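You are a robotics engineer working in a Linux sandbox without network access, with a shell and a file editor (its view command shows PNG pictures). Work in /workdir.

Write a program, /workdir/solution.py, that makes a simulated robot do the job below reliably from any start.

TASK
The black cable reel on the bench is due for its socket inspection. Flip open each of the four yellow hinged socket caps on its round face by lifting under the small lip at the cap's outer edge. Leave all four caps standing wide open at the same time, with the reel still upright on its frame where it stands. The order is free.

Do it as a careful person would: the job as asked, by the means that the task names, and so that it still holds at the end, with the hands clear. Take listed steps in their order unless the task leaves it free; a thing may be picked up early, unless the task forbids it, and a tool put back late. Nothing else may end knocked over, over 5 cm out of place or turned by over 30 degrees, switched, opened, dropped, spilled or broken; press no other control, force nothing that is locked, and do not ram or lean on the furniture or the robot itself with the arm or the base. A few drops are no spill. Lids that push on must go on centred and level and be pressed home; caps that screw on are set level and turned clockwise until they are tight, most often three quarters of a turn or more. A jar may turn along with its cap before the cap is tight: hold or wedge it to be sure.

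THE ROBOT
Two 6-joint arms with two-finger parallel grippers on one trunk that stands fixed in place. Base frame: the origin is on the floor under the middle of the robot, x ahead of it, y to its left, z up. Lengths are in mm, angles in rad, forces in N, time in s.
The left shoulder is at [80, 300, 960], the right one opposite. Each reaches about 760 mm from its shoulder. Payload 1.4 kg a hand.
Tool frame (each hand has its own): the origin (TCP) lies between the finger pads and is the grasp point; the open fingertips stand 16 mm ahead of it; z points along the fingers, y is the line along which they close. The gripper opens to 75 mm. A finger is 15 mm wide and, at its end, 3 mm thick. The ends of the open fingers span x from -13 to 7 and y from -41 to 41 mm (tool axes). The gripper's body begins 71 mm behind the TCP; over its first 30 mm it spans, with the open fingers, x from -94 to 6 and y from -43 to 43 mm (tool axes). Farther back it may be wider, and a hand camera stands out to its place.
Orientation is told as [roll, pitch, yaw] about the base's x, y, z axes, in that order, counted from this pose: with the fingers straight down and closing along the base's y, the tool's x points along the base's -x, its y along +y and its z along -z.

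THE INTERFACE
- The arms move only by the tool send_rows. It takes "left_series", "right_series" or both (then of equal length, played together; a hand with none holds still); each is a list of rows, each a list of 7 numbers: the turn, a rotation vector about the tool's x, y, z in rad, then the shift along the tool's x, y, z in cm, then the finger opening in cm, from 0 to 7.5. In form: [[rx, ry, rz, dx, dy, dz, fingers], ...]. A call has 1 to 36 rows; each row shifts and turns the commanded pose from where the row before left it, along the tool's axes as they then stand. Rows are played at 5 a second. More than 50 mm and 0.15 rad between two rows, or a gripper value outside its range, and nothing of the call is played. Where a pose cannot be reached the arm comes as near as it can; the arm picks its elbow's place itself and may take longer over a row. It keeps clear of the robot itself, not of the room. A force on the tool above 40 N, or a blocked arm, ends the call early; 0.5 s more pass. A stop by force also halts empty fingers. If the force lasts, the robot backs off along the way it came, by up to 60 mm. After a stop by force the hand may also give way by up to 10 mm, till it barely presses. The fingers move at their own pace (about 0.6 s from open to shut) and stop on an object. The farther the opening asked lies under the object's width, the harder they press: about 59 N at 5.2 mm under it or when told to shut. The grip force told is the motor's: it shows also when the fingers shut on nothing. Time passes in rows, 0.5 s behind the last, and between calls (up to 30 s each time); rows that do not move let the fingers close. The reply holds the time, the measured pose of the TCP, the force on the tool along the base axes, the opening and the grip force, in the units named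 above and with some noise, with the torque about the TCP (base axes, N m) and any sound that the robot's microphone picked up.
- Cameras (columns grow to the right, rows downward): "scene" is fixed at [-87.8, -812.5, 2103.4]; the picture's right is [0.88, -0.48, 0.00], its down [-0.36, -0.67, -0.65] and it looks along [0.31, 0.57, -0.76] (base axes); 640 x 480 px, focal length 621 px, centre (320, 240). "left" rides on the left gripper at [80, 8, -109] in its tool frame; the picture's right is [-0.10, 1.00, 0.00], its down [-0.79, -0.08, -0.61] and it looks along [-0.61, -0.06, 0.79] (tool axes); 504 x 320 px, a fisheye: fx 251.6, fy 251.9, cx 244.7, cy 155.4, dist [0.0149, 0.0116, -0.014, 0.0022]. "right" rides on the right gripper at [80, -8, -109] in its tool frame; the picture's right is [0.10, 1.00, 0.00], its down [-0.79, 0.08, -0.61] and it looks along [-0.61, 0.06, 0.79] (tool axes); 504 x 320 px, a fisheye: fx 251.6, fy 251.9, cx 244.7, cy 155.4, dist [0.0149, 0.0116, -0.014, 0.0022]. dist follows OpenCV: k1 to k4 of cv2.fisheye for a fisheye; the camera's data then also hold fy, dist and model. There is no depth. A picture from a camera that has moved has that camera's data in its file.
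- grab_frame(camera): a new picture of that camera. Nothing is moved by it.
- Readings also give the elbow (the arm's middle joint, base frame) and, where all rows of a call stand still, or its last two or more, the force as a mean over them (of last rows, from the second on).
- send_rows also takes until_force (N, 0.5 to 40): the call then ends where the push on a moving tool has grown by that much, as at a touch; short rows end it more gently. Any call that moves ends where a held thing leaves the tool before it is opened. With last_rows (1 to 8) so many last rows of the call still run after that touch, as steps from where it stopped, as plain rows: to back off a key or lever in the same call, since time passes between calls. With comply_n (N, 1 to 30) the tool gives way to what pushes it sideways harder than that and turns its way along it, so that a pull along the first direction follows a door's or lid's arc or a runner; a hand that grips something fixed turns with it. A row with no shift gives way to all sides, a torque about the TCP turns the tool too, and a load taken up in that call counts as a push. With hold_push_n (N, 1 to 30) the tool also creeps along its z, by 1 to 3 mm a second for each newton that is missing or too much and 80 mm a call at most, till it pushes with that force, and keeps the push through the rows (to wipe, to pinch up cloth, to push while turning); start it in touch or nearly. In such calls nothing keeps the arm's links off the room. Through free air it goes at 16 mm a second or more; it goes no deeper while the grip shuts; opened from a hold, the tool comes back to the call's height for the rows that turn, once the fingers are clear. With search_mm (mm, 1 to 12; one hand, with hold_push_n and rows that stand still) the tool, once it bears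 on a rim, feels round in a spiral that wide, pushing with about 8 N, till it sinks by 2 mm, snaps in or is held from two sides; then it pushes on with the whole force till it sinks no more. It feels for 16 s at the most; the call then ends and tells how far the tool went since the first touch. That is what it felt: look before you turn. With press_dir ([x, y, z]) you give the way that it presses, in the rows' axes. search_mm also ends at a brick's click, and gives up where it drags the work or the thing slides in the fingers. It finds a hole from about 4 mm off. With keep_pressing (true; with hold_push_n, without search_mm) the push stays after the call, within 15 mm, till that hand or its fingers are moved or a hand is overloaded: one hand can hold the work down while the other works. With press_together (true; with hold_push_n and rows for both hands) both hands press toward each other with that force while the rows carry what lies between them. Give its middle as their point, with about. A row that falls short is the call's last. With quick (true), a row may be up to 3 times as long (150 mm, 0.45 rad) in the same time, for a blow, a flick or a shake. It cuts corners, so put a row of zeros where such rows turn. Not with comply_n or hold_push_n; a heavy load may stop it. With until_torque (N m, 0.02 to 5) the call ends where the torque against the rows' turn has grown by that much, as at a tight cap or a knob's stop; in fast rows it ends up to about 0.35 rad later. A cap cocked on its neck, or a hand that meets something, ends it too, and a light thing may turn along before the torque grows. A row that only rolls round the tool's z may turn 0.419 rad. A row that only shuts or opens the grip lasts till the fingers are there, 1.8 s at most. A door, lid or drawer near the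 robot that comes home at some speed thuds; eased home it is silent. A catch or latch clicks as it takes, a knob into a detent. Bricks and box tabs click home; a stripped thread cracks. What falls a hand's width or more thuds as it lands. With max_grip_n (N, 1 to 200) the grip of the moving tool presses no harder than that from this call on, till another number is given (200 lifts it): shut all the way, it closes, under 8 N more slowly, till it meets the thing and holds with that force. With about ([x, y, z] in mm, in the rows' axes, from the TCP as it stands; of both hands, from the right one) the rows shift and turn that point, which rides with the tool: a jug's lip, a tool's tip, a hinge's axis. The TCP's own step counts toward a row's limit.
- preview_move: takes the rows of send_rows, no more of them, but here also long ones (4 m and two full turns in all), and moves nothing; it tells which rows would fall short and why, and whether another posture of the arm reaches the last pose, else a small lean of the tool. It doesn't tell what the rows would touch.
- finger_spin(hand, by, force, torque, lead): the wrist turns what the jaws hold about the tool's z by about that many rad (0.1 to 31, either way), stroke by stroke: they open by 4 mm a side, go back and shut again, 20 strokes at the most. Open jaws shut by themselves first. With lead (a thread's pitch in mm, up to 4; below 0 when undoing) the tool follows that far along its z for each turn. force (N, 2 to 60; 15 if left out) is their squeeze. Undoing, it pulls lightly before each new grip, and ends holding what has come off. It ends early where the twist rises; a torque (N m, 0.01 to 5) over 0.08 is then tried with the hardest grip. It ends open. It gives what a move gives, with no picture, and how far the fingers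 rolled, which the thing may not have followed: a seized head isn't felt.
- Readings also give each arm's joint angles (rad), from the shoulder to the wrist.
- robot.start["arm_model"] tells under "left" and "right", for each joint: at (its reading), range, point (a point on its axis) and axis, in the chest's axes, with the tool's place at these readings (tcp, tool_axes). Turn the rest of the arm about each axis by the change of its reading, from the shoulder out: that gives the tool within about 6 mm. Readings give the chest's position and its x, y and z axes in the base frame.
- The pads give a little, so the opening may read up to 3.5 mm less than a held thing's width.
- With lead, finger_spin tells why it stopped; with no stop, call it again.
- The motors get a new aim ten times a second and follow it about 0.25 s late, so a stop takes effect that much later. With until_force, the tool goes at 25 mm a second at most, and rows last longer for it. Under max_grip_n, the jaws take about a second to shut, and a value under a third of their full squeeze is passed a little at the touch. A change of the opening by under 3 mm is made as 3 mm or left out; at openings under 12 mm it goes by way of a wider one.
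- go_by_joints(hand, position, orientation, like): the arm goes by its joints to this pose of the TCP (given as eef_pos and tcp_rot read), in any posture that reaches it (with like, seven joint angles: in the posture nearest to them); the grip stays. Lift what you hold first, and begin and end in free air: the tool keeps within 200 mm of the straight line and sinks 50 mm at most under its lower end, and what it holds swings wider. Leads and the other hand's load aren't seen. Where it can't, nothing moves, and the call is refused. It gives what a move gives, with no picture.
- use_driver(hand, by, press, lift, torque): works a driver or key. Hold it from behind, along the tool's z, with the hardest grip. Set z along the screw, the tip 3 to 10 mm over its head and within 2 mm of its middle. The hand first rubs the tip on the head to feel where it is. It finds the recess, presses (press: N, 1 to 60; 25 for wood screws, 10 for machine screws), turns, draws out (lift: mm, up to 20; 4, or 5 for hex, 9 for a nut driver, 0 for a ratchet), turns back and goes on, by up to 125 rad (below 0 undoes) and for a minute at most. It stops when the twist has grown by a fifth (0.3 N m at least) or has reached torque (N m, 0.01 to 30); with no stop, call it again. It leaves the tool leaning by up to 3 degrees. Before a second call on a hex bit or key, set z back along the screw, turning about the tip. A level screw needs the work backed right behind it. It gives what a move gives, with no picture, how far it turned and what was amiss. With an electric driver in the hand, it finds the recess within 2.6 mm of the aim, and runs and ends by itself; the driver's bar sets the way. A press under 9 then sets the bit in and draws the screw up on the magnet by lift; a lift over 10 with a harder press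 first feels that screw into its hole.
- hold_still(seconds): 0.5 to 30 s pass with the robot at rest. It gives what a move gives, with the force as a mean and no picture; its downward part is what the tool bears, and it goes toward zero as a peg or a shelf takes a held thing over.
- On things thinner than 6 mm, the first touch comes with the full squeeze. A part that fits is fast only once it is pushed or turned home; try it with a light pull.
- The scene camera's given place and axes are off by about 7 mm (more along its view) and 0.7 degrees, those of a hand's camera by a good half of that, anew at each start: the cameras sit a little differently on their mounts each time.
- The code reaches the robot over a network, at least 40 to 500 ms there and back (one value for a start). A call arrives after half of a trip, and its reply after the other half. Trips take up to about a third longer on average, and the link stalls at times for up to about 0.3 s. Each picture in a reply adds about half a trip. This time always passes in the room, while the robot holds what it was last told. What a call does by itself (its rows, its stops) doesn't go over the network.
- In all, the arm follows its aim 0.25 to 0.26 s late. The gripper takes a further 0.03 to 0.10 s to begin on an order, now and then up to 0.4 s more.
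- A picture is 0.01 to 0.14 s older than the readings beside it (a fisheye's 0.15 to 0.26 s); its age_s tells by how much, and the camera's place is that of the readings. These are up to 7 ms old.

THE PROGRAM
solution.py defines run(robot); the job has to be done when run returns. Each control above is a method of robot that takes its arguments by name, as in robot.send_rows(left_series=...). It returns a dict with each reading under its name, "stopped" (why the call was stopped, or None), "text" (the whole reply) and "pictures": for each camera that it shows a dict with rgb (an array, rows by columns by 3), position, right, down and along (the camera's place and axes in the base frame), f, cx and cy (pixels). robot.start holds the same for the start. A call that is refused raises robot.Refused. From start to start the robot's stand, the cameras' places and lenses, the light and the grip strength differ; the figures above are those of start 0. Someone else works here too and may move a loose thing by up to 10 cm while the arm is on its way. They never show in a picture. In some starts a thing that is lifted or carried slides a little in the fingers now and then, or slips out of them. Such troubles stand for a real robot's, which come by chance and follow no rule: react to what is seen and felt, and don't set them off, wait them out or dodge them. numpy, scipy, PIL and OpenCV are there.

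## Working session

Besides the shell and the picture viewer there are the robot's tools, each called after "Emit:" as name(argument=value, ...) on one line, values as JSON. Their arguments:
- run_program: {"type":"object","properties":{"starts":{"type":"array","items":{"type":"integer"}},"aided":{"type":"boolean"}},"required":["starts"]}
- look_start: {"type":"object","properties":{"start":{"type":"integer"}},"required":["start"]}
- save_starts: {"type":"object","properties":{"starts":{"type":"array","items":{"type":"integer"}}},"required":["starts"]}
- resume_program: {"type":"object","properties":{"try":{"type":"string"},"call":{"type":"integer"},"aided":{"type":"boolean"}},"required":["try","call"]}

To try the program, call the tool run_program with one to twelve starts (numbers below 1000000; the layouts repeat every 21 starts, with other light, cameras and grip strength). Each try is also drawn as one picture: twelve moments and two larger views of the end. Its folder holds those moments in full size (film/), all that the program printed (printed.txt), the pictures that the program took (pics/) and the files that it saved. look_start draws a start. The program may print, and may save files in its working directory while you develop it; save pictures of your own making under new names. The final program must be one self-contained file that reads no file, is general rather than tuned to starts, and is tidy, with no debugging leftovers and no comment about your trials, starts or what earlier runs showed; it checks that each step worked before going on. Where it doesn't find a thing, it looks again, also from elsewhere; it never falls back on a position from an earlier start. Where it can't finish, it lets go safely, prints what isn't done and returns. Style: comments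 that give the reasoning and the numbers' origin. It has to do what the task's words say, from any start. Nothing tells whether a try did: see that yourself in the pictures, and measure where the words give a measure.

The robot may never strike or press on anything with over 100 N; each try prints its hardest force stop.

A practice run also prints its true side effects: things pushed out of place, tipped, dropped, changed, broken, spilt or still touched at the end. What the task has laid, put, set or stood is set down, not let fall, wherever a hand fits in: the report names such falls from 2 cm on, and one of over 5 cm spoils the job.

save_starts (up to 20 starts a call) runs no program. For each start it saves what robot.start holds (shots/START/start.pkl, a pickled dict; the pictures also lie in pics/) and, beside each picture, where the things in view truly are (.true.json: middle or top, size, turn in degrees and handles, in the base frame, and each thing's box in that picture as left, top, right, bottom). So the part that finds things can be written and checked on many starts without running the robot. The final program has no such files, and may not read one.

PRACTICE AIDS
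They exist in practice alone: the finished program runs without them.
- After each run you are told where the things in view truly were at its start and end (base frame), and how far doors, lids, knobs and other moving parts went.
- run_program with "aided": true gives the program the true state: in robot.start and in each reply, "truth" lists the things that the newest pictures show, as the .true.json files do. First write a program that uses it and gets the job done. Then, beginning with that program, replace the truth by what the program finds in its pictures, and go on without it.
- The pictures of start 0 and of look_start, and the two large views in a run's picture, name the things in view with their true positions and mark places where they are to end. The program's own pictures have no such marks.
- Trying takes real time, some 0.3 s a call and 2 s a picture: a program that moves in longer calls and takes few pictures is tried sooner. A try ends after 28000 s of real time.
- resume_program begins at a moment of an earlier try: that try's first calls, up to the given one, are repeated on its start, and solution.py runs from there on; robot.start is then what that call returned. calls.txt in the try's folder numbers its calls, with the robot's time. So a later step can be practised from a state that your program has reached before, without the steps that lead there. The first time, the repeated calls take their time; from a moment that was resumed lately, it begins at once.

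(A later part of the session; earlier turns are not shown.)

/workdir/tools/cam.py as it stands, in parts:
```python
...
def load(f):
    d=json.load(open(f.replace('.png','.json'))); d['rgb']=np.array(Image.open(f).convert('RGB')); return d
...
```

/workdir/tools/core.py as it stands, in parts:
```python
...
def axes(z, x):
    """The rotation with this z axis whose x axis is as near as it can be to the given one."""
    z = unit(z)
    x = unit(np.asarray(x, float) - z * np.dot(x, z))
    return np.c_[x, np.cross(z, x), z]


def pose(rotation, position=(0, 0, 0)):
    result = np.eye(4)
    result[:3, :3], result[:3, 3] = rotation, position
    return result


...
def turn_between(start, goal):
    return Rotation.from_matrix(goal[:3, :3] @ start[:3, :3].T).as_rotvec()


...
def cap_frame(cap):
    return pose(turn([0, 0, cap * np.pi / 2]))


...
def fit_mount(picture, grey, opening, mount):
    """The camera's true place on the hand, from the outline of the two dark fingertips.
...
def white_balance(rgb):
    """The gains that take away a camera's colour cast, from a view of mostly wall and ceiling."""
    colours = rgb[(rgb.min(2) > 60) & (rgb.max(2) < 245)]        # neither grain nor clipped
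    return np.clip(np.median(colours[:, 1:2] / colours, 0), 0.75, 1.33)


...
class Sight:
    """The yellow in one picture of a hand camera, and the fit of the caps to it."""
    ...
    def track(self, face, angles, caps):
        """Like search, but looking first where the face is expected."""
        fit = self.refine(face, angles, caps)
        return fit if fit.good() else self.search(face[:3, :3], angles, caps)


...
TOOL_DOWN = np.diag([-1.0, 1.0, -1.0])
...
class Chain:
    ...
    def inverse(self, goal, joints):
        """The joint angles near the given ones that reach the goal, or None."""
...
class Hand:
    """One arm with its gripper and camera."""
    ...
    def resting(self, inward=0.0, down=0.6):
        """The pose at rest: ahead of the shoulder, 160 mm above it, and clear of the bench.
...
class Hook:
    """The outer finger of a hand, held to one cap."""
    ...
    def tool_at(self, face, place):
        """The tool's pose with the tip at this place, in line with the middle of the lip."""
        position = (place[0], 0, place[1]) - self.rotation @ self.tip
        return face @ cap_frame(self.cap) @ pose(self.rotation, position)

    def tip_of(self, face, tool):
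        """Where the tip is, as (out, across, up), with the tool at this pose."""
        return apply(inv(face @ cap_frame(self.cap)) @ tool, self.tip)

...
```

View /tmp/m.png

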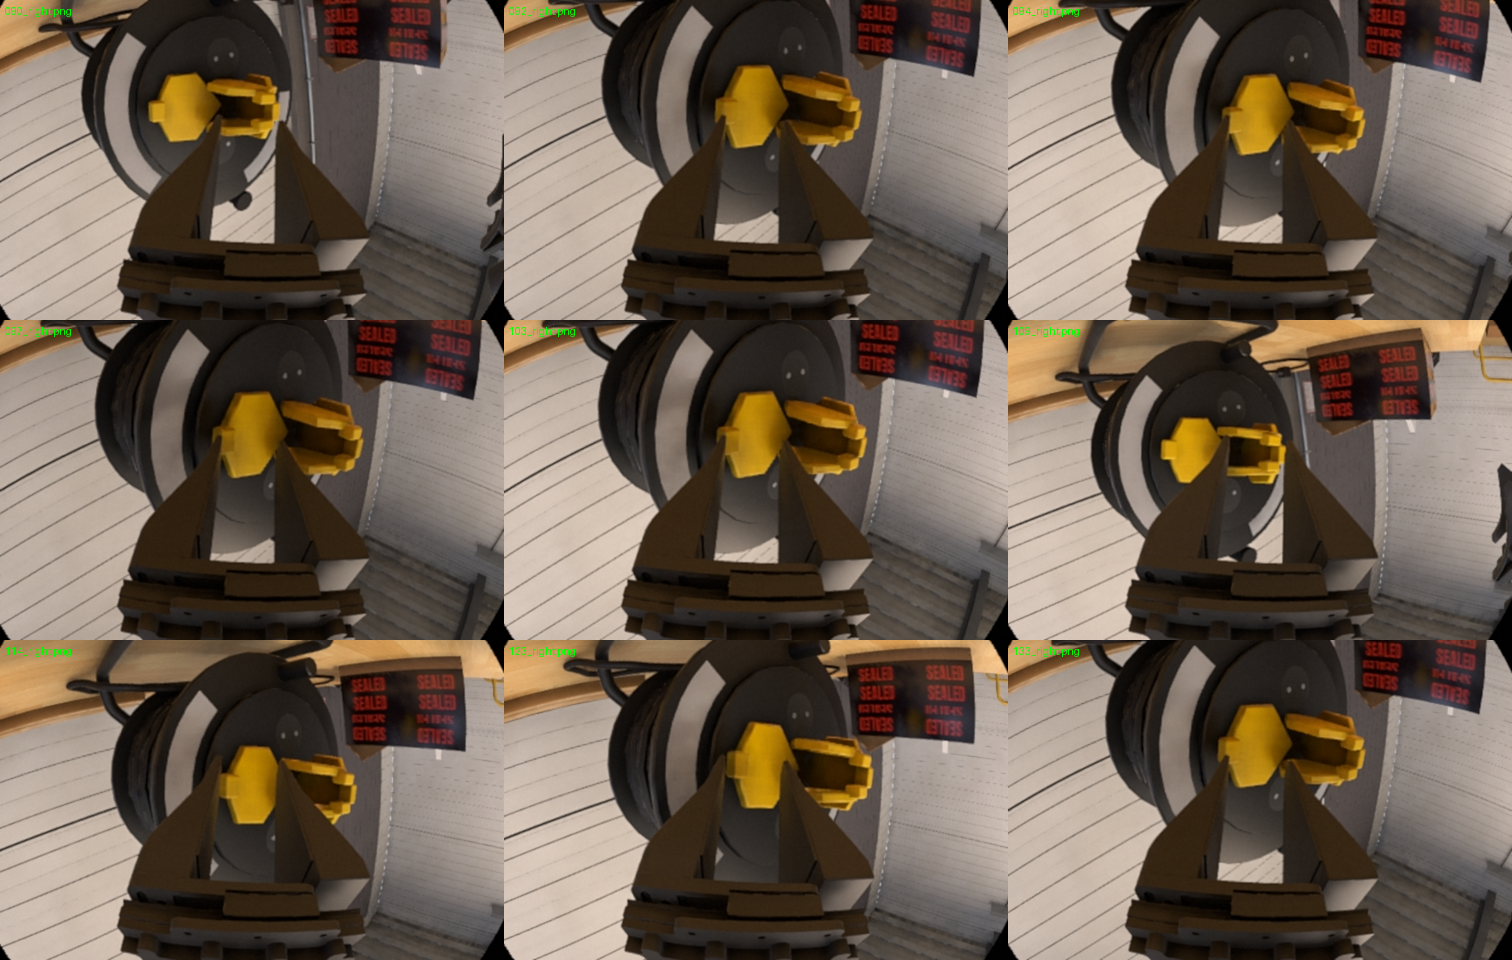

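Emit:
run_program(starts=[302,307], aided=true)

```text
start 302: the program ran to its end; ended at 147 s after 88 calls; force stops 0; side effects: none; picture: runs/017_start302/film.png
truly, at the start (base frame, mm): cable reel first socket flap middle [610.0, 68.0, 1096.0], turned to 0.1 degrees (shut 0.0, open 95.0); cable reel second socket flap middle [610.0, 36.0, 1041.0], turned to -0.0 degrees (shut 0.0, open 95.0); cable reel third socket flap middle [610.0, 91.0, 1009.0], turned to -0.0 degrees (shut 0.0, open 95.0); cable reel fourth socket flap middle [610.0, 123.0, 1064.0], turned to 0.0 degrees (shut 0.0, open 95.0); tall carton long front flap middle [394.0, 304.0, 653.0], turned to 96.0 degrees (shut 0.0, open 190.0); staple gun lever middle [338.0, -629.0, 914.0], turned to -0.0 degrees (shut 0.0, open 22.0); staple gun middle [409.0, -649.0, 914.0], turned -90.0 degrees; paper roll stand far brake knob middle [196.0, 501.0, 605.0], turned to -0.0 degrees (shut 0.0, open 120.0); moulded foam insert middle [590.0, 535.0, 1006.0], turned -93.0 degrees; black-taped carton middle [595.0, 535.0, 980.0], turned -93.0 degrees; tall carton short right flap middle [558.0, 200.0, 618.0], turned to 61.7 degrees (shut 0.0, open 190.0); paper roll stand tear bar middle [-30.0, 552.0, 754.0], turned to -0.0 degrees (shut 0.0, open 18.0); stretch film dispenser middle [769.0, -287.0, 936.0], turned -52.0 degrees
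truly, at the end (base frame, mm): cable reel first socket flap middle [588.0, 75.0, 1069.0], turned to 95.0 degrees (shut 0.0, open 95.0); cable reel second socket flap middle [588.0, 63.0, 1048.0], turned to 95.0 degrees (shut 0.0, open 95.0); cable reel third socket flap middle [588.0, 84.0, 1036.0], turned to 93.9 degrees (shut 0.0, open 95.0); cable reel fourth socket flap middle [589.0, 96.0, 1057.0], turned to 95.0 degrees (shut 0.0, open 95.0); moulded foam insert middle [590.0, 535.0, 1006.0], turned -93.0 degrees; black-taped carton middle [595.0, 535.0, 980.0], turned -93.0 degrees; staple gun lever middle [338.0, -629.0, 914.0], turned to -0.0 degrees (shut 0.0, open 22.0); cable reel drum middle [689.0, 79.0, 1052.0], turned to 1.6 degrees (shut 0.0, open 360.0); staple gun middle [409.0, -649.0, 914.0], turned -90.0 degrees; black-taped carton long back flap middle [696.0, 530.0, 1079.0], turned to 42.0 degrees (shut 0.0, open 190.0); cable reel middle [695.0, 79.0, 1058.0], turned -90.0 degrees
truly, parts that move: cable reel first socket flap turns from 0 (shut) to 95 (open) degrees: 0.1 at the start, 0.1 to 95 on the way, 95 at the end; cable reel second socket flap turns from 0 (shut) to 95 (open) degrees: -0 at the start, -0 to 95 on the way, 95 at the end; cable reel third socket flap turns from 0 (shut) to 95 (open) degrees: -0 at the start, -0 to 95 on the way, 93.9 at the end; cable reel fourth socket flap turns from 0 (shut) to 95 (open) degrees: 0 at the start, 0 to 95 on the way, 95 at the end; tall carton long front flap turns from 0 (shut) to 190 (open) degrees: 96 at the start, 96 to 96 on the way, 96 at the end; staple gun lever turns from 0 (shut) to 22 (open) degrees: -0 at the start, -0 to -0 on the way, -0 at the end; paper roll stand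 far brake knob turns from 0 (shut) to 120 (open) degrees: -0 at the start, -0 to -0 on the way, -0 at the end; tall carton short right flap turns from 0 (shut) to 190 (open) degrees: 61.7 at the start, 61.7 to 61.7 on the way, 61.7 at the end
All four caps stand wide open.

start 307: the program ran to its end; ended at 173 s after 110 calls; force stops 0; side effects: none; picture: runs/017_start307/film.png
truly, at the start (base frame, mm): cable reel first socket flap middle [660.0, 68.0, 1096.0], turned to 0.1 degrees (shut 0.0, open 95.0); cable reel second socket flap middle [660.0, 36.0, 1041.0], turned to -0.0 degrees (shut 0.0, open 95.0); cable reel third socket flap middle [660.0, 91.0, 1009.0], turned to -0.0 degrees (shut 0.0, open 95.0); cable reel fourth socket flap middle [660.0, 123.0, 1064.0], turned to 0.0 degrees (shut 0.0, open 95.0); tall carton long front flap middle [444.0, 304.0, 653.0], turned to 96.0 degrees (shut 0.0, open 190.0); staple gun lever middle [388.0, -629.0, 914.0], turned to -0.0 degrees (shut 0.0, open 22.0); paper roll stand far brake knob middle [246.0, 501.0, 605.0], turned to -0.0 degrees (shut 0.0, open 120.0); staple gun middle [459.0, -649.0, 914.0], turned -90.0 degrees; paper roll stand tear bar middle [20.0, 552.0, 754.0], turned to -0.0 degrees (shut 0.0, open 18.0); moulded foam insert middle [640.0, 535.0, 1006.0], turned -93.0 degrees; tall carton short right flap middle [608.0, 200.0, 618.0], turned to 61.7 degrees (shut 0.0, open 190.0); black-taped carton middle [645.0, 535.0, 980.0], turned -93.0 degrees
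truly, at the end (base frame, mm): cable reel first socket flap middle [638.0, 76.0, 1069.0], turned to 95.0 degrees (shut 0.0, open 95.0); cable reel second socket flap middle [638.0, 64.0, 1048.0], turned to 95.0 degrees (shut 0.0, open 95.0); cable reel third socket flap middle [638.0, 86.0, 1036.0], turned to 93.7 degrees (shut 0.0, open 95.0); cable reel fourth socket flap middle [638.0, 97.0, 1057.0], turned to 95.0 degrees (shut 0.0, open 95.0); staple gun lever middle [388.0, -629.0, 914.0], turned to -0.0 degrees (shut 0.0, open 22.0); moulded foam insert middle [640.0, 535.0, 1006.0], turned -93.0 degrees; black-taped carton middle [645.0, 535.0, 980.0], turned -93.0 degrees; staple gun middle [459.0, -649.0, 914.0], turned -90.0 degrees; cable reel drum middle [739.0, 80.0, 1052.0], turned to 0.7 degrees (shut 0.0, open 360.0)
truly, parts that move: cable reel first socket flap turns from 0 (shut) to 95 (open) degrees: 0.1 at the start, 0.1 to 95 on the way, 95 at the end; cable reel second socket flap turns from 0 (shut) to 95 (open) degrees: -0 at the start, -0 to 95 on the way, 95 at the end; cable reel third socket flap turns from 0 (shut) to 95 (open) degrees: -0 at the start, -0 to 95 on the way, 93.7 at the end; cable reel fourth socket flap turns from 0 (shut) to 95 (open) degrees: 0 at the start, 0 to 95 on the way, 95 at the end; tall carton long front flap turns from 0 (shut) to 190 (open) degrees: 96 at the start, 96 to 96 on the way, 96 at the end; staple gun lever turns from 0 (shut) to 22 (open) degrees: -0 at the start, -0 to -0 on the way, -0 at the end; paper roll stand far brake knob turns from 0 (shut) to 120 (open) degrees: -0 at the start, -0 to -0 on the way, -0 at the end; paper roll stand tear bar turns from 0 (shut) to 18 (open) degrees: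 -0 at the start, -0 to -0 on the way, -0 at the end
All four caps stand wide open.
```

```bash
cd /workdir && cp tools/core.py solution.py; cut -c1-190 runs/017_start302/log.txt | tail -16; echo; cut -c1-175 runs/017_start307/log.txt | sed -n 1,48p
```

```text
  92.3 pic25 goal [69.8 -1. ] tip [79.4 -1.  -0.3] read [78.6 -0.5 -1.5] F [ 3.7 -1.7  4.2] q 0.003/0.89  [95.  0. 95.  0.] TRUE [95.0, 0.0, 94.6, -0.0, -0.3, [694.0, 79.0, 1058.0]]
  95.9 pic26 goal [58.  21.6] tip [61.3 -1.3 19.6] read [63.6 -1.1 18. ] F [ 1.1 -1.7 -3.6] q 0.001/0.88  [95.  31.7 95.   0. ] TRUE [95.0, 33.9, 94.5, 0.0, -0.8, [694.0, 79.0, 1058.0]]
  99.0 pic27 goal [45.7 43.6] tip [45.8  2.7 43.1] read [44.4  2.  43.1] F [-0.1 -1.2 -7. ] q 0.001/0.99  [95.  64.7 95.   0. ] TRUE [95.0, 63.8, 94.4, -0.0, -0.8, [694.0, 79.0, 1058.0]]
 102.5 withdraw from [19.5 -0.4 45.4] F [3.  0.9 4.4]
 107.4 FRONT pic28 left [ 618.4   72.8 1055.5] [-0.03, -0.21, 0.98] q 0.000/1.00  [95. 95. 95.  0.] TRUE [95.0, 95.0, 94.3, -0.0, -0.5, [694.0, 79.0, 1058.0]]
 107.4 === cap 3 at 0 right tilt 40 lean 15 w 32 cam -0.98 room 0.34 clear 40
 114.2 FRONT pic29 right [ 615.3   83.  1063.1] [0.01, -0.23, 0.97] q 0.001/0.99  [95. 95. 95.  0.] TRUE [95.0, 95.0, 94.3, -0.0, -0.5, [694.0, 79.0, 1058.0]]
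 117.9 pic30 goal [65. 85.] tip [65.   0.7 86.2] read [64.2  2.  84.1] F [-1.7  3.1  0.1] q 0.000/0.94  [95. 95. 95.  0.] TRUE [95.0, 95.0, 94.3, -0.0, -0.5, [694.0, 79.0, 1058.0]]
 120.3 pic31 goal [86.3 24.5] tip [84.8  4.2 21.7] read [86.3 -0.7 24.7] F [3.1 0.7 8.3] q 0.000/0.93  [95. 95. 95.  0.] TRUE [95.0, 95.0, 94.3, -0.0, -0.5, [694.0, 79.0, 1058.0]]
 122.4 pic32 goal [86.3  8.5] tip [86.3  0.2  7.5] read [85.9 -0.   8. ] F [-1.3 -0.1  0.9] q 0.000/0.92  [95. 95. 95.  0.] TRUE [95.0, 95.0, 94.3, -0.0, -0.5, [694.0, 79.0, 1058.0]]
 124.6 pic33 goal [80.3 -1.5] tip [82.9  0.3 -0.1] read [80.5 -1.1  1.2] F [4.6 1.9 9.1] q 0.003/0.87  [95. 95. 95.  0.] TRUE [95.0, 95.0, 94.2, -0.0, -0.2, [694.0, 79.0, 1058.0]]
 127.3 pic34 goal [69.8 -1. ] tip [78.8  0.7 -1.8] read [78.6 -2.2 -0.4] F [ 7.8  2.9 10.6] q 0.003/0.90  [95. 95. 95.  0.] TRUE [95.0, 95.0, 94.2, 0.8, 1.3, [695.0, 79.0, 1058.0]]
 130.9 pic35 goal [58.  21.6] tip [62.2 -8.5 20.3] read [61.7 -4.5 21. ] F [-4.  -1.4 -8.5] q 0.002/0.82  [95. 95. 95. 32.] TRUE [95.0, 95.0, 94.1, 33.3, 1.8, [695.0, 79.0, 1058.0]]
 134.3 pic36 goal [45.7 43.6] tip [47.7 -5.  43.1] read [47.4 -3.3 43.8] F [ 1.3 -3.   1.1] q 0.002/0.98  [95.  95.  95.  62.7] TRUE [95.0, 95.0, 94.0, 65.7, 1.7, [695.0, 79.0, 1058.0]]
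 138.0 withdraw from [22.2 -3.1 43. ] F [9.8 1.4 7.3]
 142.3 FRONT pic37 right [ 616.7   82.3 1072.1] [-0.11, -0.27, 0.96] q 0.000/1.00  [95. 95. 95. 95.] TRUE [95.0, 95.0, 93.9, 95.0, 1.6, [695.0, 79.0, 1058.0]]

   4.7 mount [ 6.7  6.7 27. ] 0.14
   6.7 mount [-2.2  6.1  5.3] 0.99
  12.0 mount [ 1.5 -1.4 11.4] 0.98
  14.2 SEARCH pic4 (array([ 694.7,   82.6, 1100.5]), [0.04, -0.28, 0.96], array([0., 0., 0., 0.])) 0.001/0.78 0.007/0.79 0.304/0.21 TRUE [0.1, 0.0, -0.0, -0.0, 0.2, None] 1.9s
  19.2 FRONT pic5 left [ 660.6   67.  1087.4] [-0.09, -0.14, 0.99] q 0.000/0.97  [0. 0. 0. 0.] TRUE [0.1, 0.0, -0.0, -0.0, 0.2, [743.0, 80.0, 1058.0]]
  21.4 FRONT pic6 left [ 653.9   72.9 1086.9] [-0.07, -0.12, 0.99] q 0.000/0.99  [0. 0. 0. 0.] TRUE [0.1, 0.0, -0.0, -0.0, 0.2, [743.0, 80.0, 1058.0]]
  21.4 === cap 2 at 0 left tilt 20 lean 40 w 75 cam -0.35 room 0.17 clear 4
  26.4 pic7 goal [65. 85.] tip [69.  19.7 67.2] read [64.7 -0.9 84.9] F [-2.8 -0.2  5.7] q 0.001/0.96  [0. 0. 0. 0.] TRUE [0.1, 0.0, -0.0, -0.0, 0.2, [743.0, 80.0, 1058.0]]
  28.3 pic8 goal [65. 85.] tip [69.2 -0.  88. ] read [67.4  0.7 84.9] F [ 1.8  2.5 -5. ] q 0.000/1.00  [0. 0. 0. 0.] TRUE [0.1, 0.0, -0.0, -0.0, 0.2, [743.0, 80.0, 1058.0]]
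  30.7 pic9 goal [86.3 24.5] tip [79.5 -0.2 23.1] read [84.   0.1 25.2] F [-1.7 -0.6  7.3] q 0.000/0.94  [0. 0. 0. 0.] TRUE [0.1, 0.0, -0.0, -0.0, 0.2, [743.0, 80.0, 1058.0]]
  32.5 pic10 goal [86.3 24.5] tip [86.4  0.2 25.4] read [85.6  1.9 25.9] F [-1.6 -0.2 -2.1] q 0.000/0.95  [0. 0. 0. 0.] TRUE [0.1, 0.0, -0.0, -0.0, 0.2, [743.0, 80.0, 1058.0]]
  34.7 pic11 goal [86.3  8.5] tip [82.7  1.2  9.4] read [83.7 -0.5  9.3] F [-1.1 -0.2  5. ] q 0.000/0.92  [0. 0. 0. 0.] TRUE [0.1, 0.0, -0.0, -0.0, 0.2, [743.0, 80.0, 1058.0]]
  36.5 pic12 goal [86.3  8.5] tip [85.9 -0.9  8.8] read [85.7 -1.3  7.9] F [-1.2 -0.4  1.2] q 0.000/0.95  [0. 0. 0. 0.] TRUE [0.1, 0.0, -0.0, -0.0, 0.2, [743.0, 80.0, 1058.0]]
  38.7 pic13 goal [80.3 -1.5] tip [79.2 -1.4 -1.3] read [79.3  0.7 -0.5] F [-1.  -0.8  6.5] q 0.000/0.92  [0. 0. 0. 0.] TRUE [0.1, 0.0, -0.0, -0.0, 0.2, [743.0, 80.0, 1058.0]]
  40.9 pic14 goal [69.8 -1. ] tip [79.3 -1.4 -0.8] read [77.2  0.1 -1. ] F [ 3.5 -0.9  1.1] q 0.000/0.94  [0. 0. 0. 0.] TRUE [0.1, 0.0, 0.0, 0.0, 0.2, [743.0, 80.0, 1058.0]]
  44.2 pic15 goal [58.  21.6] tip [74.3 -0.5 20.9] read [72.9 -0.2 20.5] F [ 2.5  0.5 -5.4] q 0.000/0.90  [ 0.  0. 22.  0.] TRUE [0.1, 0.0, 23.5, -0.0, 0.1, [743.0, 80.0, 1058
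  47.6 pic16 goal [45.7 43.6] tip [51.7 -1.  43.8] read [51.3 -0.  43.2] F [ 1.6  1.  -5.7] q 0.001/0.88  [ 0.  0. 55.  0.] TRUE [0.1, 0.0, 56.9, -0.0, 0.1, [743.0, 80.0, 1058
  51.2 withdraw from [17.6  2.3 51.8] F [ 3.4 -0.3  3.7]
  57.4 FRONT pic17 left [ 658.5   72.1 1090.2] [-0.08, -0.13, 0.99] q 0.000/0.99  [ 0.  0. 95.  0.] TRUE [0.1, 0.0, 95.0, -0.0, 0.1, [743.0, 80.0, 1058.0]]
  57.4 === cap 0 at 0 left tilt 30 lean 15 w 35 cam -0.01 room 0.17 clear 146
  64.0 pic18 goal [65. 85.] tip [65.8 -4.  88.9] read [64.9  1.1 85.3] F [-1.5 -0.1  4.1] q 0.000/0.84  [ 0.  0. 95.  0.] TRUE [0.1, 0.0, 95.0, -0.0, 0.1, [743.0, 80.0, 1058.0
  66.3 pic19 goal [86.3 24.5] tip [93.1  9.2 26. ] read [89.3  1.7 24.1] F [-4.   2.9  6.3] q 0.000/0.87  [ 0.  0. 95.  0.] TRUE [0.1, 0.0, 95.0, -0.0, 0.1, [743.0, 80.0, 1058
  67.9 pic20 goal [86.3 24.5] tip [87.6  4.5 22.9] read [88.3  2.5 24.3] F [-2.9  2.5  3.3] q 0.000/0.87  [ 0.  0. 95.  0.] TRUE [0.1, 0.0, 95.0, -0.0, 0.1, [743.0, 80.0, 1058
  69.9 pic21 goal [86.3  8.5] tip [91.9 -0.1 10. ] read [89.5  1.2  9.1] F [-1.2  0.8  4.2] q 0.001/0.82  [ 0.  0. 95.  0.] TRUE [0.1, 0.0, 95.0, -0.0, 0.1, [743.0, 80.0, 1058
  71.7 pic22 goal [86.3  8.5] tip [83.5 -0.5  7.4] read [85.6  0.3  7.8] F [ 5.2 -3.4 -5.9] q 0.000/0.80  [ 0.  0. 95.  0.] TRUE [0.1, 0.0, 95.0, -0.0, 0.1, [743.0, 80.0, 1058
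  73.7 pic23 goal [80.3 -1.5] tip [86.3  3.5 -0.7] read [84.1  2.3 -1. ] F [-4.1  3.4  8.9] q 0.000/0.81  [ 0.  0. 95.  0.] TRUE [0.1, 0.0, 95.0, -0.0, 0.2, [743.0, 80.0, 1058
  76.3 pic24 goal [69.8 -1. ] tip [86.5  3.6 -1. ] read [86.3  2.7 -0.3] F [-1.5  1.1  4.6] q 0.000/0.82  [ 0.  0. 95.  0.] TRUE [0.1, 0.0, 94.9, -0.0, 0.8, [743.0, 80.0, 1058
  78.9 pic25 goal [67.7  3.1] tip [79.6  2.   1.5] read [80.3  1.3  4. ] F [-4.2  3.7  9.4] q 0.001/0.81  [ 0.  0. 95.  0.] TRUE [1.7, 0.0, 94.9, -0.0, 0.5, [743.0, 80.0, 1058
  82.3 pic26 goal [58.  21.6] tip [76.8  1.6 17.5] read [79.   2.6 18.4] F [ 5.5 -0.8 -7. ] q 0.000/0.85  [16.7  0.  95.   0. ] TRUE [17.4, 0.0, 94.8, 0.0, 0.5, [743.0, 80.0, 
  85.9 pic27 goal [45.7 43.6] tip [40.9 -5.5 42.1] read [43.1 -0.4 42.8] F [ 2.5 -1.9 -5.5] q 0.001/0.84  [66.7  0.  95.   0. ] TRUE [68.2, 0.0, 94.7, -0.0, 0.5, [743.0, 80.0,
  89.5 withdraw from [19.8 -1.8 47. ] F [ 4.5 -3.1 -4.2]
  95.9 FRONT pic28 left [ 654.7   72.9 1089.3] [-0.06, -0.12, 0.99] q 0.000/0.96  [95.  0. 95.  0.] TRUE [95.0, 0.0, 94.6, -0.0, 0.5, [743.0, 80.0, 1058.0]]
  95.9 === cap 1 at 0 left tilt 40 lean 0 w 32 cam -0.99 room 0.32 clear 43
  99.3 pic29 goal [65. 85.] tip [57.8  9.7 83.8] read [65.2  0.3 85.3] F [-1.2 -2.7 -2.7] q 0.002/0.94  [95.  0. 95.  0.] TRUE [95.0, 0.0, 94.6, -0.0, 0.5, [743.0, 80.0, 1058.
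 101.7 pic30 goal [86.3 24.5] tip [92.  -3.8 26.7] read [87.8 -1.5 24.7] F [-0.3  2.5  8.4] q 0.003/0.91  [95.  0. 95.  0.] TRUE [95.0, 0.0, 94.6, -0.0, 0.5, [743.0, 80.0, 105
 103.9 pic31 goal [86.3  8.5] tip [89.6 -2.4  6.8] read [86.2 -2.3  9.1] F [-0.3  0.6  0.7] q 0.006/0.87  [95.  0. 95.  0.] TRUE [95.0, 0.0, 94.6, -0.0, 0.5, [743.0, 80.0, 105
 106.2 pic32 goal [80.3 -1.5] tip [81.8 -2.2 -0.6] read [81.4 -1.3 -0.3] F [1.2 1.9 7.2] q 0.008/0.81  [95.  0. 95.  0.] TRUE [95.0, 0.0, 94.6, -0.0, 0.5, [743.0, 80.0, 1058.0
 108.7 pic33 goal [69.8 -1. ] tip [81.2 -2.3 -0.7] read [79.8 -2.1 -1.2] F [ 4.5 -2.3  1.2] q 0.008/0.79  [95.  0. 95.  0.] TRUE [95.0, 0.0, 94.5, 0.0, 0.3, [743.0, 79.0, 1058
 111.0 pic34 goal [67.7  3.1] tip [79.2 -0.7 -0.8] read [79.  -1.2 -0.4] F [ 4.8 -2.3 -0.8] q 0.008/0.87  [95.  0. 95.  0.] TRUE [95.0, 0.6, 94.5, 0.0, 0.0, [743.0, 79.0, 1058
 114.4 SEARCH pic35 None 0.100/0.84 0.245/0.33 0.205/0.30 TRUE [95.0, 26.9, 94.4, -0.0, -0.2, [743.0, 79.0, 1058.0]] 3.5s
 114.4 pic35 goal [58.  21.6] tip [67.7 -1.1 17.8] read [67.7 -1.1 17.8] F [ 1.3 -1.2 -4.8] q 0.205/0.30 UNSEEN [95. 30. 95.  0.] TRUE [95.0, 26.9, 94.4, -0.0, -0.2, [743.0, 7
 121.4 pic36 goal [45.7 43.6] tip [39.7  1.9 41.4] read [45.3  2.3 42.8] F [-0.3 -1.1 -5. ] q 0.006/0.99  [95.  70.2 95.   0. ] TRUE [95.0, 69.6, 94.2, -0.0, -0.1, [743.0, 79.
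 125.1 withdraw from [19.  -3.8 48.3] F [ 6.2 -0.2  9.7]
 130.1 FRONT pic37 left [ 655.6   71.2 1088.2] [-0.09, -0.12, 0.99] q 0.000/1.00  [95. 95. 95.  0.] TRUE [95.0, 95.0, 94.1, -0.0, -0.1, [743.0, 79.0, 1058.0]]
 130.1 === cap 3 at 0 right tilt 40 lean 0 w 32 cam -0.99 room 0.38 clear 12
 136.7 FRONT pic38 right [ 654.7   84.4 1084.4] [-0.08, -0.34, 0.94] q 0.000/0.99  [95. 95. 95.  0.] TRUE [95.0, 95.0, 94.1, -0.0, -0.1, [743.0, 79.0, 1058.0]]
 140.5 pic39 goal [65. 85.] tip [ 61.5 -12.5  77.9] read [66.2  0.5 84.2] F [-2.3  1.5 -0.3] q 0.001/0.92  [95. 95. 95.  0.] TRUE [95.0, 95.0, 94.1, -0.0, -0.1, [743.0, 79.0, 
 142.4 pic40 goal [65. 85.] tip [67.9 -7.2 87.1] read [67.4 -4.9 84.6] F [-2.  -3.7 -4.2] q 0.001/0.93  [95. 95. 95.  0.] TRUE [95.0, 95.0, 94.1, -0.0, -0.1, [743.0, 79.0, 105
```

```bash
cd /workdir && cut -c1-150 runs/017_start307/log.txt | sed -n 49,80p; cat > tools/rp302.py <<'EOF'
import sys,json,glob; sys.path.insert(0,'tools')
from core import *
from PIL import Image
np.set_printoptions(precision=1,suppress=True,linewidth=220)
D='runs/016_start302/pics/'
def pic(n):
    p=json.load(open(D+n+'.json')); p['rgb']=np.array(Image.open(D+n+'.png').convert('RGB')); return p
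import pickle
st=pickle.load(open('shots/0/start.pkl','rb'))
class R: start=st
h=Hand(R,'right'); nominal=h.mount
def tool(p): return pose(axes(p['along'],p['right']),p['position'])@inv(nominal)
p=pic('010_right'); g=white_balance(p['rgb'])
mount,q=fit_mount(p,cv2.cvtColor(p['rgb'],cv2.COLOR_RGB2GRAY),75,nominal); print(q,(inv(nominal)@mount)[:3,3],g)
face=pose(axes([-1,0,0],[0,-.264,.965]),(615,80,1060)); ang=np.array([95.,95,95,0])
for f in sorted(glob.glob(D+'*right.png'))[2:]:
    n=f.split('/')[-1][:-4]; k=int(n[:3]); p=pic(n); T=tool(p)
    front=k in (87,107,129,151)
    s=Sight({**p,'rgb':p['rgb']*g},T,mount,75 if front else 32)
    fit=s.track(face,ang,range(4) if front else [3])
    if fit is None: print(n,None); continue
    old=face; face,ang=fit.face,fit.angles
    hold=(40,30,32) if 107<k<129 else (40,15,32)
    hk=max((Hook(3,hold,cs) for cs in (1,-1)),key=lambda hk:np.trace(hk.tool_at(face,(80,0))[:3,:3].T@T[:3,:3]))
    C=(face@cap_frame(3))[:3,:3]
    print(n,'tip',hk.tip_of(face,T),'read',hk.tip_of(old,T),'rot',np.degrees(turn_between(T,hk.tool_at(face,(80,0)))),'tool',T[:3,3],'face',face[:3,3],f'{fit.mismatch:.3f}/{fit.outlined:.2f}',ang[3])
EOF
python3 tools/rp302.py
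```

```text
 144.8 pic41 goal [86.3 24.5] tip [89.2  6.3 23. ] read [86.7  1.5 24.3] F [1.7 1.  6.4] q 0.001/0.92  [95. 95. 95.  0.] TRUE [95.0, 95.0, 94.1, -0.0,
 146.6 pic42 goal [86.3 24.5] tip [88.2  1.3 23.2] read [86.4  1.  24.3] F [2.8 3.4 4.4] q 0.001/0.93  [95. 95. 95.  0.] TRUE [95.0, 95.0, 94.1, -0.0,
 148.7 pic43 goal [86.3  8.5] tip [84.   2.1  9.3] read [86.3  1.4  8.8] F [1.2 2.2 6.8] q 0.003/0.89  [95. 95. 95.  0.] TRUE [95.0, 95.0, 94.1, -0.0,
 151.0 pic44 goal [80.3 -1.5] tip [80.3  2.3 -1.8] read [80.3  1.1 -1. ] F [2.9 2.3 6. ] q 0.008/0.85  [95. 95. 95.  0.] TRUE [95.0, 95.0, 94.1, 0.0, 
 153.3 pic45 goal [69.8 -1. ] tip [78.4  1.7 -1.5] read [74.8  0.5 -0.9] F [7.1 2.9 9.7] q 0.007/0.90  [95. 95. 95.  0.] TRUE [95.0, 95.0, 94.0, 0.1, 
 156.9 pic46 goal [58.  21.6] tip [61.6 -7.3 20.5] read [62.  -5.  20.6] F [-2.2 -3.1 -6.4] q 0.003/0.82  [95.  95.  95.  32.2] TRUE [95.0, 95.0, 93.9
 159.9 pic47 goal [45.7 43.6] tip [44.3 -4.8 43.2] read [46.4 -5.3 43.1] F [ 0.5 -2.2 -2.4] q 0.004/0.85  [95.  95.  95.  65.6] TRUE [95.0, 95.0, 93.8
 163.4 withdraw from [19.1 -1.3 44.6] F [5.8 2.5 6.3]
 168.3 FRONT pic48 right [ 656.5   84.2 1081.3] [-0.08, -0.35, 0.93] q 0.002/1.00  [95. 95. 95. 95.] TRUE [95.0, 95.0, 93.7, 95.0, 0.7, [745.0, 80.0, 
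0.9895833333333334 [-2.6  3.   7.2] [0.9 1.  1.1]
087_right tip [  6.7  20.3 115.4] read [  5.2  23.5 116.1] rot [ 15.4 -10.5  41.1] tool [ 481.2   85.1 1083.4] face [ 614.    83.  1063.3] 0.001/0.99 0.0
090_right tip [64.6 -0.7 86.9] read [63.7  1.2 83.8] rot [-0.4 -4.4  1.3] tool [ 507.5   19.5 1049.4] face [ 615.4   84.2 1070.6] 0.000/0.93 0.0
092_right tip [86.1  6.2 20.7] read [86.9  1.5 24.3] rot [ 0.1 -0.5 -0.9] tool [ 570.9   -1.1 1048.5] face [ 613.8   84.1 1065.8] 0.000/0.93 0.0
094_right tip [89.7 -0.9 22.9] read [86.7 -0.1 24.7] rot [-0.2 -0.1  0.4] tool [ 567.3    0.2 1041.8] face [ 611.4   86.9 1067.1] 0.000/0.93 0.0
097_right tip [81.9  2.1 13.3] read [85.3  0.9 11.1] rot [ 0.  -0.4 -0.8] tool [ 578.8    3.7 1045.7] face [ 614.2   83.9 1065.3] 0.000/0.93 0.0
099_right tip [82.   2.1 13.3] read [82.8  1.4 13.1] rot [ 0.2 -0.2 -1.2] tool [ 579.     3.  1044.7] face [ 614.6   83.1 1064.9] 0.000/0.90 0.0
101_right tip [82.3  2.  13.5] read [82.2  2.  13.2] rot [-0.2 -0.5 -0.9] tool [ 579.1    2.9 1044.7] face [ 614.8   83.2 1065. ] 0.000/0.94 0.0
103_right tip [82.2  1.9 13. ] read [82.3  2.  13.1] rot [-0.3 -0.3 -1.3] tool [ 579.6    2.7 1044.7] face [ 614.9   83.  1065.1] 0.001/0.92 0.0
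107_right tip [ -2.9  17.8 116.3] read [  0.8  24.8 118.3] rot [14.9 -8.8 41.7] tool [ 477.    91.7 1081. ] face [ 611.6   82.6 1064.2] 0.000/0.98 0.0
109_right tip [72.5 -4.5 92.6] read [67.5 -1.  85.7] rot [-1.2 -0.5  1.4] tool [ 504.8   12.7 1046.9] face [ 616.7   89.  1067.9] 0.001/0.84 0.0
112_right tip [82.5  6.8 17.4] read [86.6  1.1 24.4] rot [ 1.7 -2.8 -3.1] tool [ 573.8    1.4 1050.7] face [ 613.9   84.7 1064.4] 0.000/0.88 0.0
114_right tip [ 94.6 -10.3  21.2] read [90.9 -8.8 24.4] rot [-0.2 -0.6  0.2] tool [ 568.1   -1.3 1032.3] face [ 610.9   88.3 1065.3] 0.001/0.92 0.0
116_right tip [87.  -2.1 26.1] read [87.4 -2.9 24.4] rot [ 0.9 -1.4  0.2] tool [ 564.3    3.7 1040.7] face [ 612.    87.7 1066.2] 0.001/0.88 0.0
118_right tip [82.   3.3  8.5] read [85.8  1.8  7.4] rot [ 0.3 -0.4 -0.1] tool [ 582.5    3.9 1045.7] face [ 613.5   84.2 1064.7] 0.001/0.89 0.0
121_right tip [89.4 -5.7  8.7] read [88.8 -3.7  9.2] rot [-1.3  1.1  0.5] tool [ 582.6   -0.6 1037.2] face [ 612.9   85.1 1064.5] 0.000/0.88 0.0
123_right tip [85.1  5.2  6.1] read [84.2  3.2  8.6] rot [ 0.3 -0.  -1.1] tool [ 582.     2.  1047.3] face [ 611.6   86.2 1063.6] 0.000/0.91 0.0
125_right tip [90.  -5.8  9.4] read [88.3 -4.2  8.5] rot [-0.9  0.5  1. ] tool [ 580.4    1.8 1037.4] face [ 611.3   88.  1064.2] 0.001/0.89 0.0
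129_right tip [ -5.4  16.9 120.1] read [  0.8  24.7 117.5] rot [15.1 -8.9 40.6] tool [ 474.4   95.2 1081.7] face [ 612.9   82.8 1063.9] 0.000/0.98 0.0
131_right tip [69.4 -2.9 88. ] read [66.3 -0.9 85.1] rot [-0.5 -3.1 -0.6] tool [ 506.2   15.8 1045.3] face [ 615.5   84.2 1070.8] 0.000/0.94 0.0
133_right tip [85.5  6.3 21.1] read [86.8  1.8 24.1] rot [-0.5 -0.3 -0.6] tool [ 570.3   -0.7 1048.2] face [ 613.8   83.8 1065.7] 0.000/0.91 0.0
135_right tip [91.4 -0.9 22.4] read [88.3 -0.7 24.3] rot [-0.2 -0.2  0.1] tool [ 567.8   -1.5 1040.4] face [ 611.7   86.7 1066.4] 0.000/0.91 0.0
138_right tip [84.4  1.8  9.6] read [87.4  1.2  8.7] rot [-0.1  0.2 -0.2] tool [ 581.2    2.  1044.2] face [ 613.1   83.8 1065.3] 0.000/0.94 0.0
140_right tip [81.6  1.2 -0.1] read [81.9  0.  -0. ] rot [ 0.1 -0.2 -0.1] tool [ 590.9    4.9 1043.9] face [ 613.5   83.8 1064.1] 0.004/0.87 0.0
142_right tip [79.3  0.6 -0.3] read [75.9 -1.2  0.4] rot [ 1.1 -1.1  0.5] tool [ 590.4   11.2 1043.5] face [ 612.4   87.2 1064.5] 0.004/0.93 0.0
144_right tip [62.2 -8.  18.9] read [62.  -5.2 18.8] rot [ 1.  -0.6  1. ] tool [ 571.2   29.5 1040.8] face [ 612.    86.5 1067.8] 0.000/0.81 30.528677927613714
147_right tip [46.  -4.9 44.1] read [47.3 -2.5 43.1] rot [0.3 0.1 0.8] tool [ 546.4   42.  1048.1] face [ 612.7   84.9 1069.7] 0.001/0.95 64.56605887081001
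151_right tip [-58.3   8.5 128. ] read [-57.1  16.2 121.6] rot [17.4 -5.9 20.7] tool [ 466.1  142.6 1093.4] face [ 618.2   83.3 1069.8] 0.000/1.00 95.0
```

```bash
cd /workdir && cat >> tools/rp302.py <<'EOF'
print('--- joint space')
face=pose(axes([-1,0,0],[0,-.264,.965]),(615,80,1060)); ang=np.array([95.,95,95,0])
q=h.chain.inverse(h.resting(),h.joints); last=None
for f in sorted(glob.glob(D+'*right.png'))[2:-4]:
    n=f.split('/')[-1][:-4]; k=int(n[:3]); p=pic(n); T=tool(p); front=k in (87,107,129,151)
    s=Sight({**p,'rgb':p['rgb']*g},T,mount,75 if front else 32)
    fit=s.track(face,ang,range(4) if front else [3]); old=face; face,ang=fit.face,fit.angles
    q0=q; q=h.chain.inverse(T,q)
    if front: continue
    hold=(40,30,32) if 107<k<129 else (40,15,32)
    hk=max((Hook(3,hold,cs) for cs in (1,-1)),key=lambda hk:np.trace(hk.tool_at(face,(80,0))[:3,:3].T@T[:3,:3]))
    goal=(65,85) if k in (90,109,131) else (86.3,24.5) if k in (92,94,112,114,116,133,135) else (80.3,-1.5) if k==140 else (86.3,8.5)
    qg=h.chain.inverse(hk.tool_at(old,goal),q)
    print(n,'asked',1000*(qg-q0),'moved',1000*(q-q0),'short',1000*(qg-q)*np.sign(qg-q0))
print(q)
EOF
python3 tools/rp302.py | sed -n '/joint space/,$p'
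```

```text
--- joint space
090_right asked [ -399.5  -340.    931.2 -1067.6 -1078.5  -296.7] moved [ -392.1  -339.5   914.6 -1043.5 -1055.1  -289. ] short [ 7.4  0.6 16.5 24.2 23.4  7.6]
092_right asked [-117.4  172.8 -179.   -44.1 -136.8  -56.2] moved [-116.8  169.2 -179.1  -40.5 -130.   -56.4] short [ 0.5  3.6 -0.2  3.6  6.7 -0.2]
094_right asked [ 12.5  -0.5  36.2 -43.5  28.1  -1.2] moved [ 12.9  -1.5  39.5 -46.8  31.5   2. ] short [-0.4 -1.  -3.3 -3.3 -3.3  3.1]
097_right asked [ -9.7  45.9 -81.8  37.4 -17.3  -5.3] moved [ -9.7  37.6 -81.   52.3 -26.4  -2.4] short [  0.1   8.4   0.8 -14.9  -9.1   2.9]
099_right asked [ -6.8  13.4  -1.6 -18.3   6.5  -2.4] moved [ -3.2   2.6   5.6 -13.4  -7.1  -0.1] short [ 3.7 10.8  7.2  4.9 13.6  2.3]
101_right asked [ -4.2  12.5  -0.6 -18.2  16.3   3. ] moved [-0.6  0.7  2.1 -5.7  1.3 10. ] short [ 3.6 11.8  2.7 12.5 15.  -7. ]
103_right asked [ -4.9  13.5  -5.  -12.8  10.8  -6.9] moved [-1.8  2.1 -1.3 -2.9 -5.2 -1.2] short [ 3.2 11.4  3.7  9.8 15.9  5.7]
109_right asked [ -440.1  -287.6   573.2  -446.4 -1175.6  -319.8] moved [ -441.8  -292.    581.5  -446.3 -1171.7  -320.2] short [-1.7 -4.4 -8.3  0.1  3.9 -0.4]
112_right asked [ -95.8  224.9 -336.5  134.9 -104.1  -67.7] moved [ -96.9  223.8 -338.   136.6 -104.6  -66.2] short [-1.1  1.2 -1.4 -1.7 -0.4  1.5]
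114_right asked [  19.1  -54.5  167.4 -180.3   67.2   32.2] moved [  14.9  -42.9  170.9 -175.3   66.2   33.2] short [ 4.2 11.6 -3.5  5.   1.  -1. ]
116_right asked [ 15.  -15.1 -21.   30.5  12.9  -4.5] moved [ 15.2 -12.1 -15.6  25.   16.   -5.2] short [-0.2  3.   5.3  5.5 -3.1 -0.7]
118_right asked [-17.8  51.4 -63.7 -15.6 -21.3  -2.2] moved [-17.8  51.  -64.8 -21.  -18.5  -0.1] short [ 0.1  0.4 -1.1 -5.5  2.7  2.1]
121_right asked [ -6.5  -3.5  31.4 -37.   -5.2   1. ] moved [ -9.2  -1.3  37.5 -36.7  -7.9   3. ] short [-2.7  2.2 -6.1  0.3 -2.7 -1.9]
123_right asked [  2.8   6.7 -63.5  88.1  -2.  -14.8] moved [  3.9   2.5 -60.1  76.4  -5.1 -13.4] short [-1.1  4.2  3.5 11.7 -3.1  1.4]
125_right asked [  7.8  -7.7  37.8 -36.5  24.   12.9] moved [  4.7  -1.8  40.1 -36.6  18.7  14.4] short [ 3.1  5.8 -2.3 -0.1  5.3 -1.5]
131_right asked [ -433.5  -313.3   867.1  -989.6 -1114.8  -252.8] moved [ -434.2  -313.7   872.9  -995.4 -1111.4  -249.3] short [-0.7 -0.3 -5.8 -5.8  3.5  3.5]
133_right asked [ -97.2  170.  -208.     4.9  -83.8  -40.4] moved [ -98.8  167.9 -205.9   -0.7  -83.7  -39.4] short [-1.6  2.1  2.1  5.6  0.1  0.9]
135_right asked [  9.9  -0.5  27.9 -26.2  21.5  -8.8] moved [  5.3  -0.2  31.4 -29.   16.5  -3.8] short [ 4.7  0.3 -3.5 -2.8  4.9  5. ]
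138_right asked [ -3.3  45.3 -80.7  35.2  -4.1  -4.4] moved [ -5.1  42.3 -72.   22.2  -4.2  -3.3] short [-1.9  3.   8.7 13.  -0.   1.1]
140_right asked [ -0.2  40.9 -66.9  29.9   3.    0.5] moved [ -1.6  33.8 -58.8  33.5   2.7   0.4] short [-1.3  7.1  8.1 -3.6  0.2  0.1]
[ 0.4  0.5  1.7 -0.6  1.3  0.1]
```

```bash
cd /workdir && cat tools/core.py > solution.py && cat >> solution.py <<'EOF'


def run(robot):
    np.set_printoptions(precision=1, suppress=True, linewidth=200)
    s = robot.start
    R = Rotation.from_euler("xyz", s["right_tcp_rot"]).as_matrix() @ TOOL_DOWN
    def show(tag, r):
        print(tag, np.array(r["right_eef_pos"]), 'F', np.array(r["right_wrist_force"]), 'T', r["right_torque"], 1000*np.array(r["right_joint angles"]))
    show('rest', robot.hold_still(seconds=1))
    robot.grab_frame(camera="scene"); robot.grab_frame(camera="left")
    def step(d):
        r = robot.send_rows(right_series=[[0, 0, 0, *(R.T @ np.array(d, float) / 10), 3.2], [0]*6+[3.2], [0]*6+[3.2]])
        show(str(d), r)
    for _ in range(3): step((2, -1.5, 0))
    robot.grab_frame(camera="right")
    for _ in range(5): step((-5, 0, 0))
    for _ in range(5): step((5, 0, 0))
    robot.grab_frame(camera="right")
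EOF
```

```text
(no output)
```

Emit:
resume_program(try="016_start302", call=83)

```text
start 302: the program ran to its end; ended at 153 s after 18 calls; force stops 0; side effects: none; picture: runs/018_start302/film.png
truly, at the start (base frame, mm): cable reel first socket flap middle [610.0, 68.0, 1096.0], turned to 0.1 degrees (shut 0.0, open 95.0); cable reel second socket flap middle [610.0, 36.0, 1041.0], turned to -0.0 degrees (shut 0.0, open 95.0); cable reel third socket flap middle [610.0, 91.0, 1009.0], turned to -0.0 degrees (shut 0.0, open 95.0); cable reel fourth socket flap middle [610.0, 123.0, 1064.0], turned to 0.0 degrees (shut 0.0, open 95.0); tall carton long front flap middle [394.0, 304.0, 653.0], turned to 96.0 degrees (shut 0.0, open 190.0); staple gun lever middle [338.0, -629.0, 914.0], turned to -0.0 degrees (shut 0.0, open 22.0); staple gun middle [409.0, -649.0, 914.0], turned -90.0 degrees; paper roll stand far brake knob middle [196.0, 501.0, 605.0], turned to -0.0 degrees (shut 0.0, open 120.0); moulded foam insert middle [590.0, 535.0, 1006.0], turned -93.0 degrees; black-taped carton middle [595.0, 535.0, 980.0], turned -93.0 degrees; tall carton short right flap middle [558.0, 200.0, 618.0], turned to 61.7 degrees (shut 0.0, open 190.0); paper roll stand tear bar middle [-30.0, 552.0, 754.0], turned to -0.0 degrees (shut 0.0, open 18.0); stretch film dispenser middle [769.0, -287.0, 936.0], turned -52.0 degrees
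truly, at the end (base frame, mm): cable reel first socket flap middle [588.0, 74.0, 1069.0], turned to 95.0 degrees (shut 0.0, open 95.0); cable reel second socket flap middle [611.0, 36.0, 1040.0], turned to -0.0 degrees (shut 0.0, open 95.0); cable reel third socket flap middle [588.0, 84.0, 1036.0], turned to 93.8 degrees (shut 0.0, open 95.0); cable reel fourth socket flap middle [588.0, 96.0, 1057.0], turned to 95.0 degrees (shut 0.0, open 95.0); cable reel drum middle [689.0, 79.0, 1052.0], turned to 0.9 degrees (shut 0.0, open 360.0); cable reel middle [694.0, 79.0, 1058.0], turned -90.0 degrees; stretch film dispenser film roll middle [829.0, -240.0, 936.0], turned to -0.0 degrees (shut 0.0, open 360.0); stretch film dispenser middle [769.0, -287.0, 936.0], turned -52.0 degrees; moulded foam insert middle [590.0, 535.0, 1006.0], turned -93.0 degrees; black-taped carton middle [595.0, 535.0, 980.0], turned -93.0 degrees; timber batten middle [980.0, -110.0, 911.0], turned -90.0 degrees; black-taped carton long back flap middle [696.0, 530.0, 1079.0], turned to 42.0 degrees (shut 0.0, open 190.0); cable reel's cord middle [875.0, 308.0, 909.0]
truly, parts that move: cable reel first socket flap turns from 0 (shut) to 95 (open) degrees: 0.1 at the start, 0 to 95 on the way, 95 at the end; cable reel second socket flap turns from 0 (shut) to 95 (open) degrees: -0 at the start, -0 to -0 on the way, -0 at the end; cable reel third socket flap turns from 0 (shut) to 95 (open) degrees: -0 at the start, -0 to 95 on the way, 93.8 at the end; cable reel fourth socket flap turns from 0 (shut) to 95 (open) degrees: 0 at the start, 0 to 95 on the way, 95 at the end; tall carton long front flap turns from 0 (shut) to 190 (open) degrees: 96 at the start, 96 to 96 on the way,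 96 at the end; staple gun lever turns from 0 (shut) to 22 (open) degrees: -0 at the start, -0 to -0 on the way, -0 at the end; paper roll stand far brake knob turns from 0 (shut) to 120 (open) degrees: -0 at the start, -0 to -0 on the way, -0 at the end; tall carton short right flap turns from 0 (shut) to 190 (open) degrees: 61.7 at the start, 61.7 to 61.7 on the way, 61.7 at the end
rest [ 579.6    2.9 1045.1] F [-9.6 -3.4  1.3] T [0.04, -0.12, -0.07] [ 431.  464.    0. 1740. -583. 1246.  126.]
(2, -1.5, 0) [ 579.9    2.8 1044.9] F [-11.8  -3.6   0.4] T [-0.02, -0.12, -0.18] [ 428.  466.    0. 1737. -583. 1237.  126.]
(2, -1.5, 0) [ 579.9    2.4 1044.9] F [-10.6  -4.4   0.3] T [0.0, -0.13, -0.11] [ 424.  468.    0. 1735. -581. 1225.  126.]
(2, -1.5, 0) [ 580.1    2.2 1044.5] F [-12.5  -5.9   0.8] T [0.01, -0.14, -0.16] [ 421.  469.    0. 1730. -576. 1213.  126.]
(-5, 0, 0) [ 579.8    2.3 1044.7] F [-3.6 -1.1  2. ] T [-0.05, 0.02, -0.1] [ 421.  468.    0. 1731. -578. 1213.  126.]
(-5, 0, 0) [ 582.9   -2.8 1041.4] F [2.5 1.7 1. ] T [-0.03, 0.12, 0.04] [ 422.  468.    0. 1747. -595. 1253.  126.]
(-5, 0, 0) [ 580.5   -4.2 1034.6] F [ 4.   1.7 -0.2] T [-0.01, 0.07, 0.03] [ 424.  466.    0. 1772. -609. 1262.  126.]
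(-5, 0, 0) [ 576.    -4.8 1035.9] F [ 6.   0.8 -0.1] T [0.03, 0.07, 0.04] [ 426.  449.    0. 1792. -614. 1267.  127.]
(-5, 0, 0) [ 572.2   -6.8 1035.7] F [ 4.3  1.6 -1. ] T [0.01, 0.09, 0.06] [ 428.  433.    0. 1817. -621. 1272.  127.]
(5, 0, 0) [ 573.1   -6.8 1037.4] F [-1.7 -0.8 -1.3] T [0.01, 0.02, 0.0] [ 428.  435.    0. 1812. -623. 1271.  126.]
(5, 0, 0) [ 576.7   -6.5 1045.4] F [-3.4 -1.7 -0.5] T [0.04, 0.03, 0.0] [ 424.  436.    0. 1792. -623. 1271.  126.]
(5, 0, 0) [ 581.4   -5.8 1045.6] F [-3.7 -1.6  0.4] T [0.04, -0.01, 0.0] [ 422.  452.    0. 1770. -620. 1269.  126.]
(5, 0, 0) [ 585.6   -5.1 1046.2] F [-4.5 -1.9  0.1] T [0.05, -0.03, -0.06] [ 419.  466.    0. 1747. -613. 1265.  126.]
(5, 0, 0) [ 591.9   -5.8 1046.8] F [-4.3 -1.8 -0.5] T [0.05, 0.0, -0.05] [ 412.  483.    0. 1719. -604. 1258.  126.]
```

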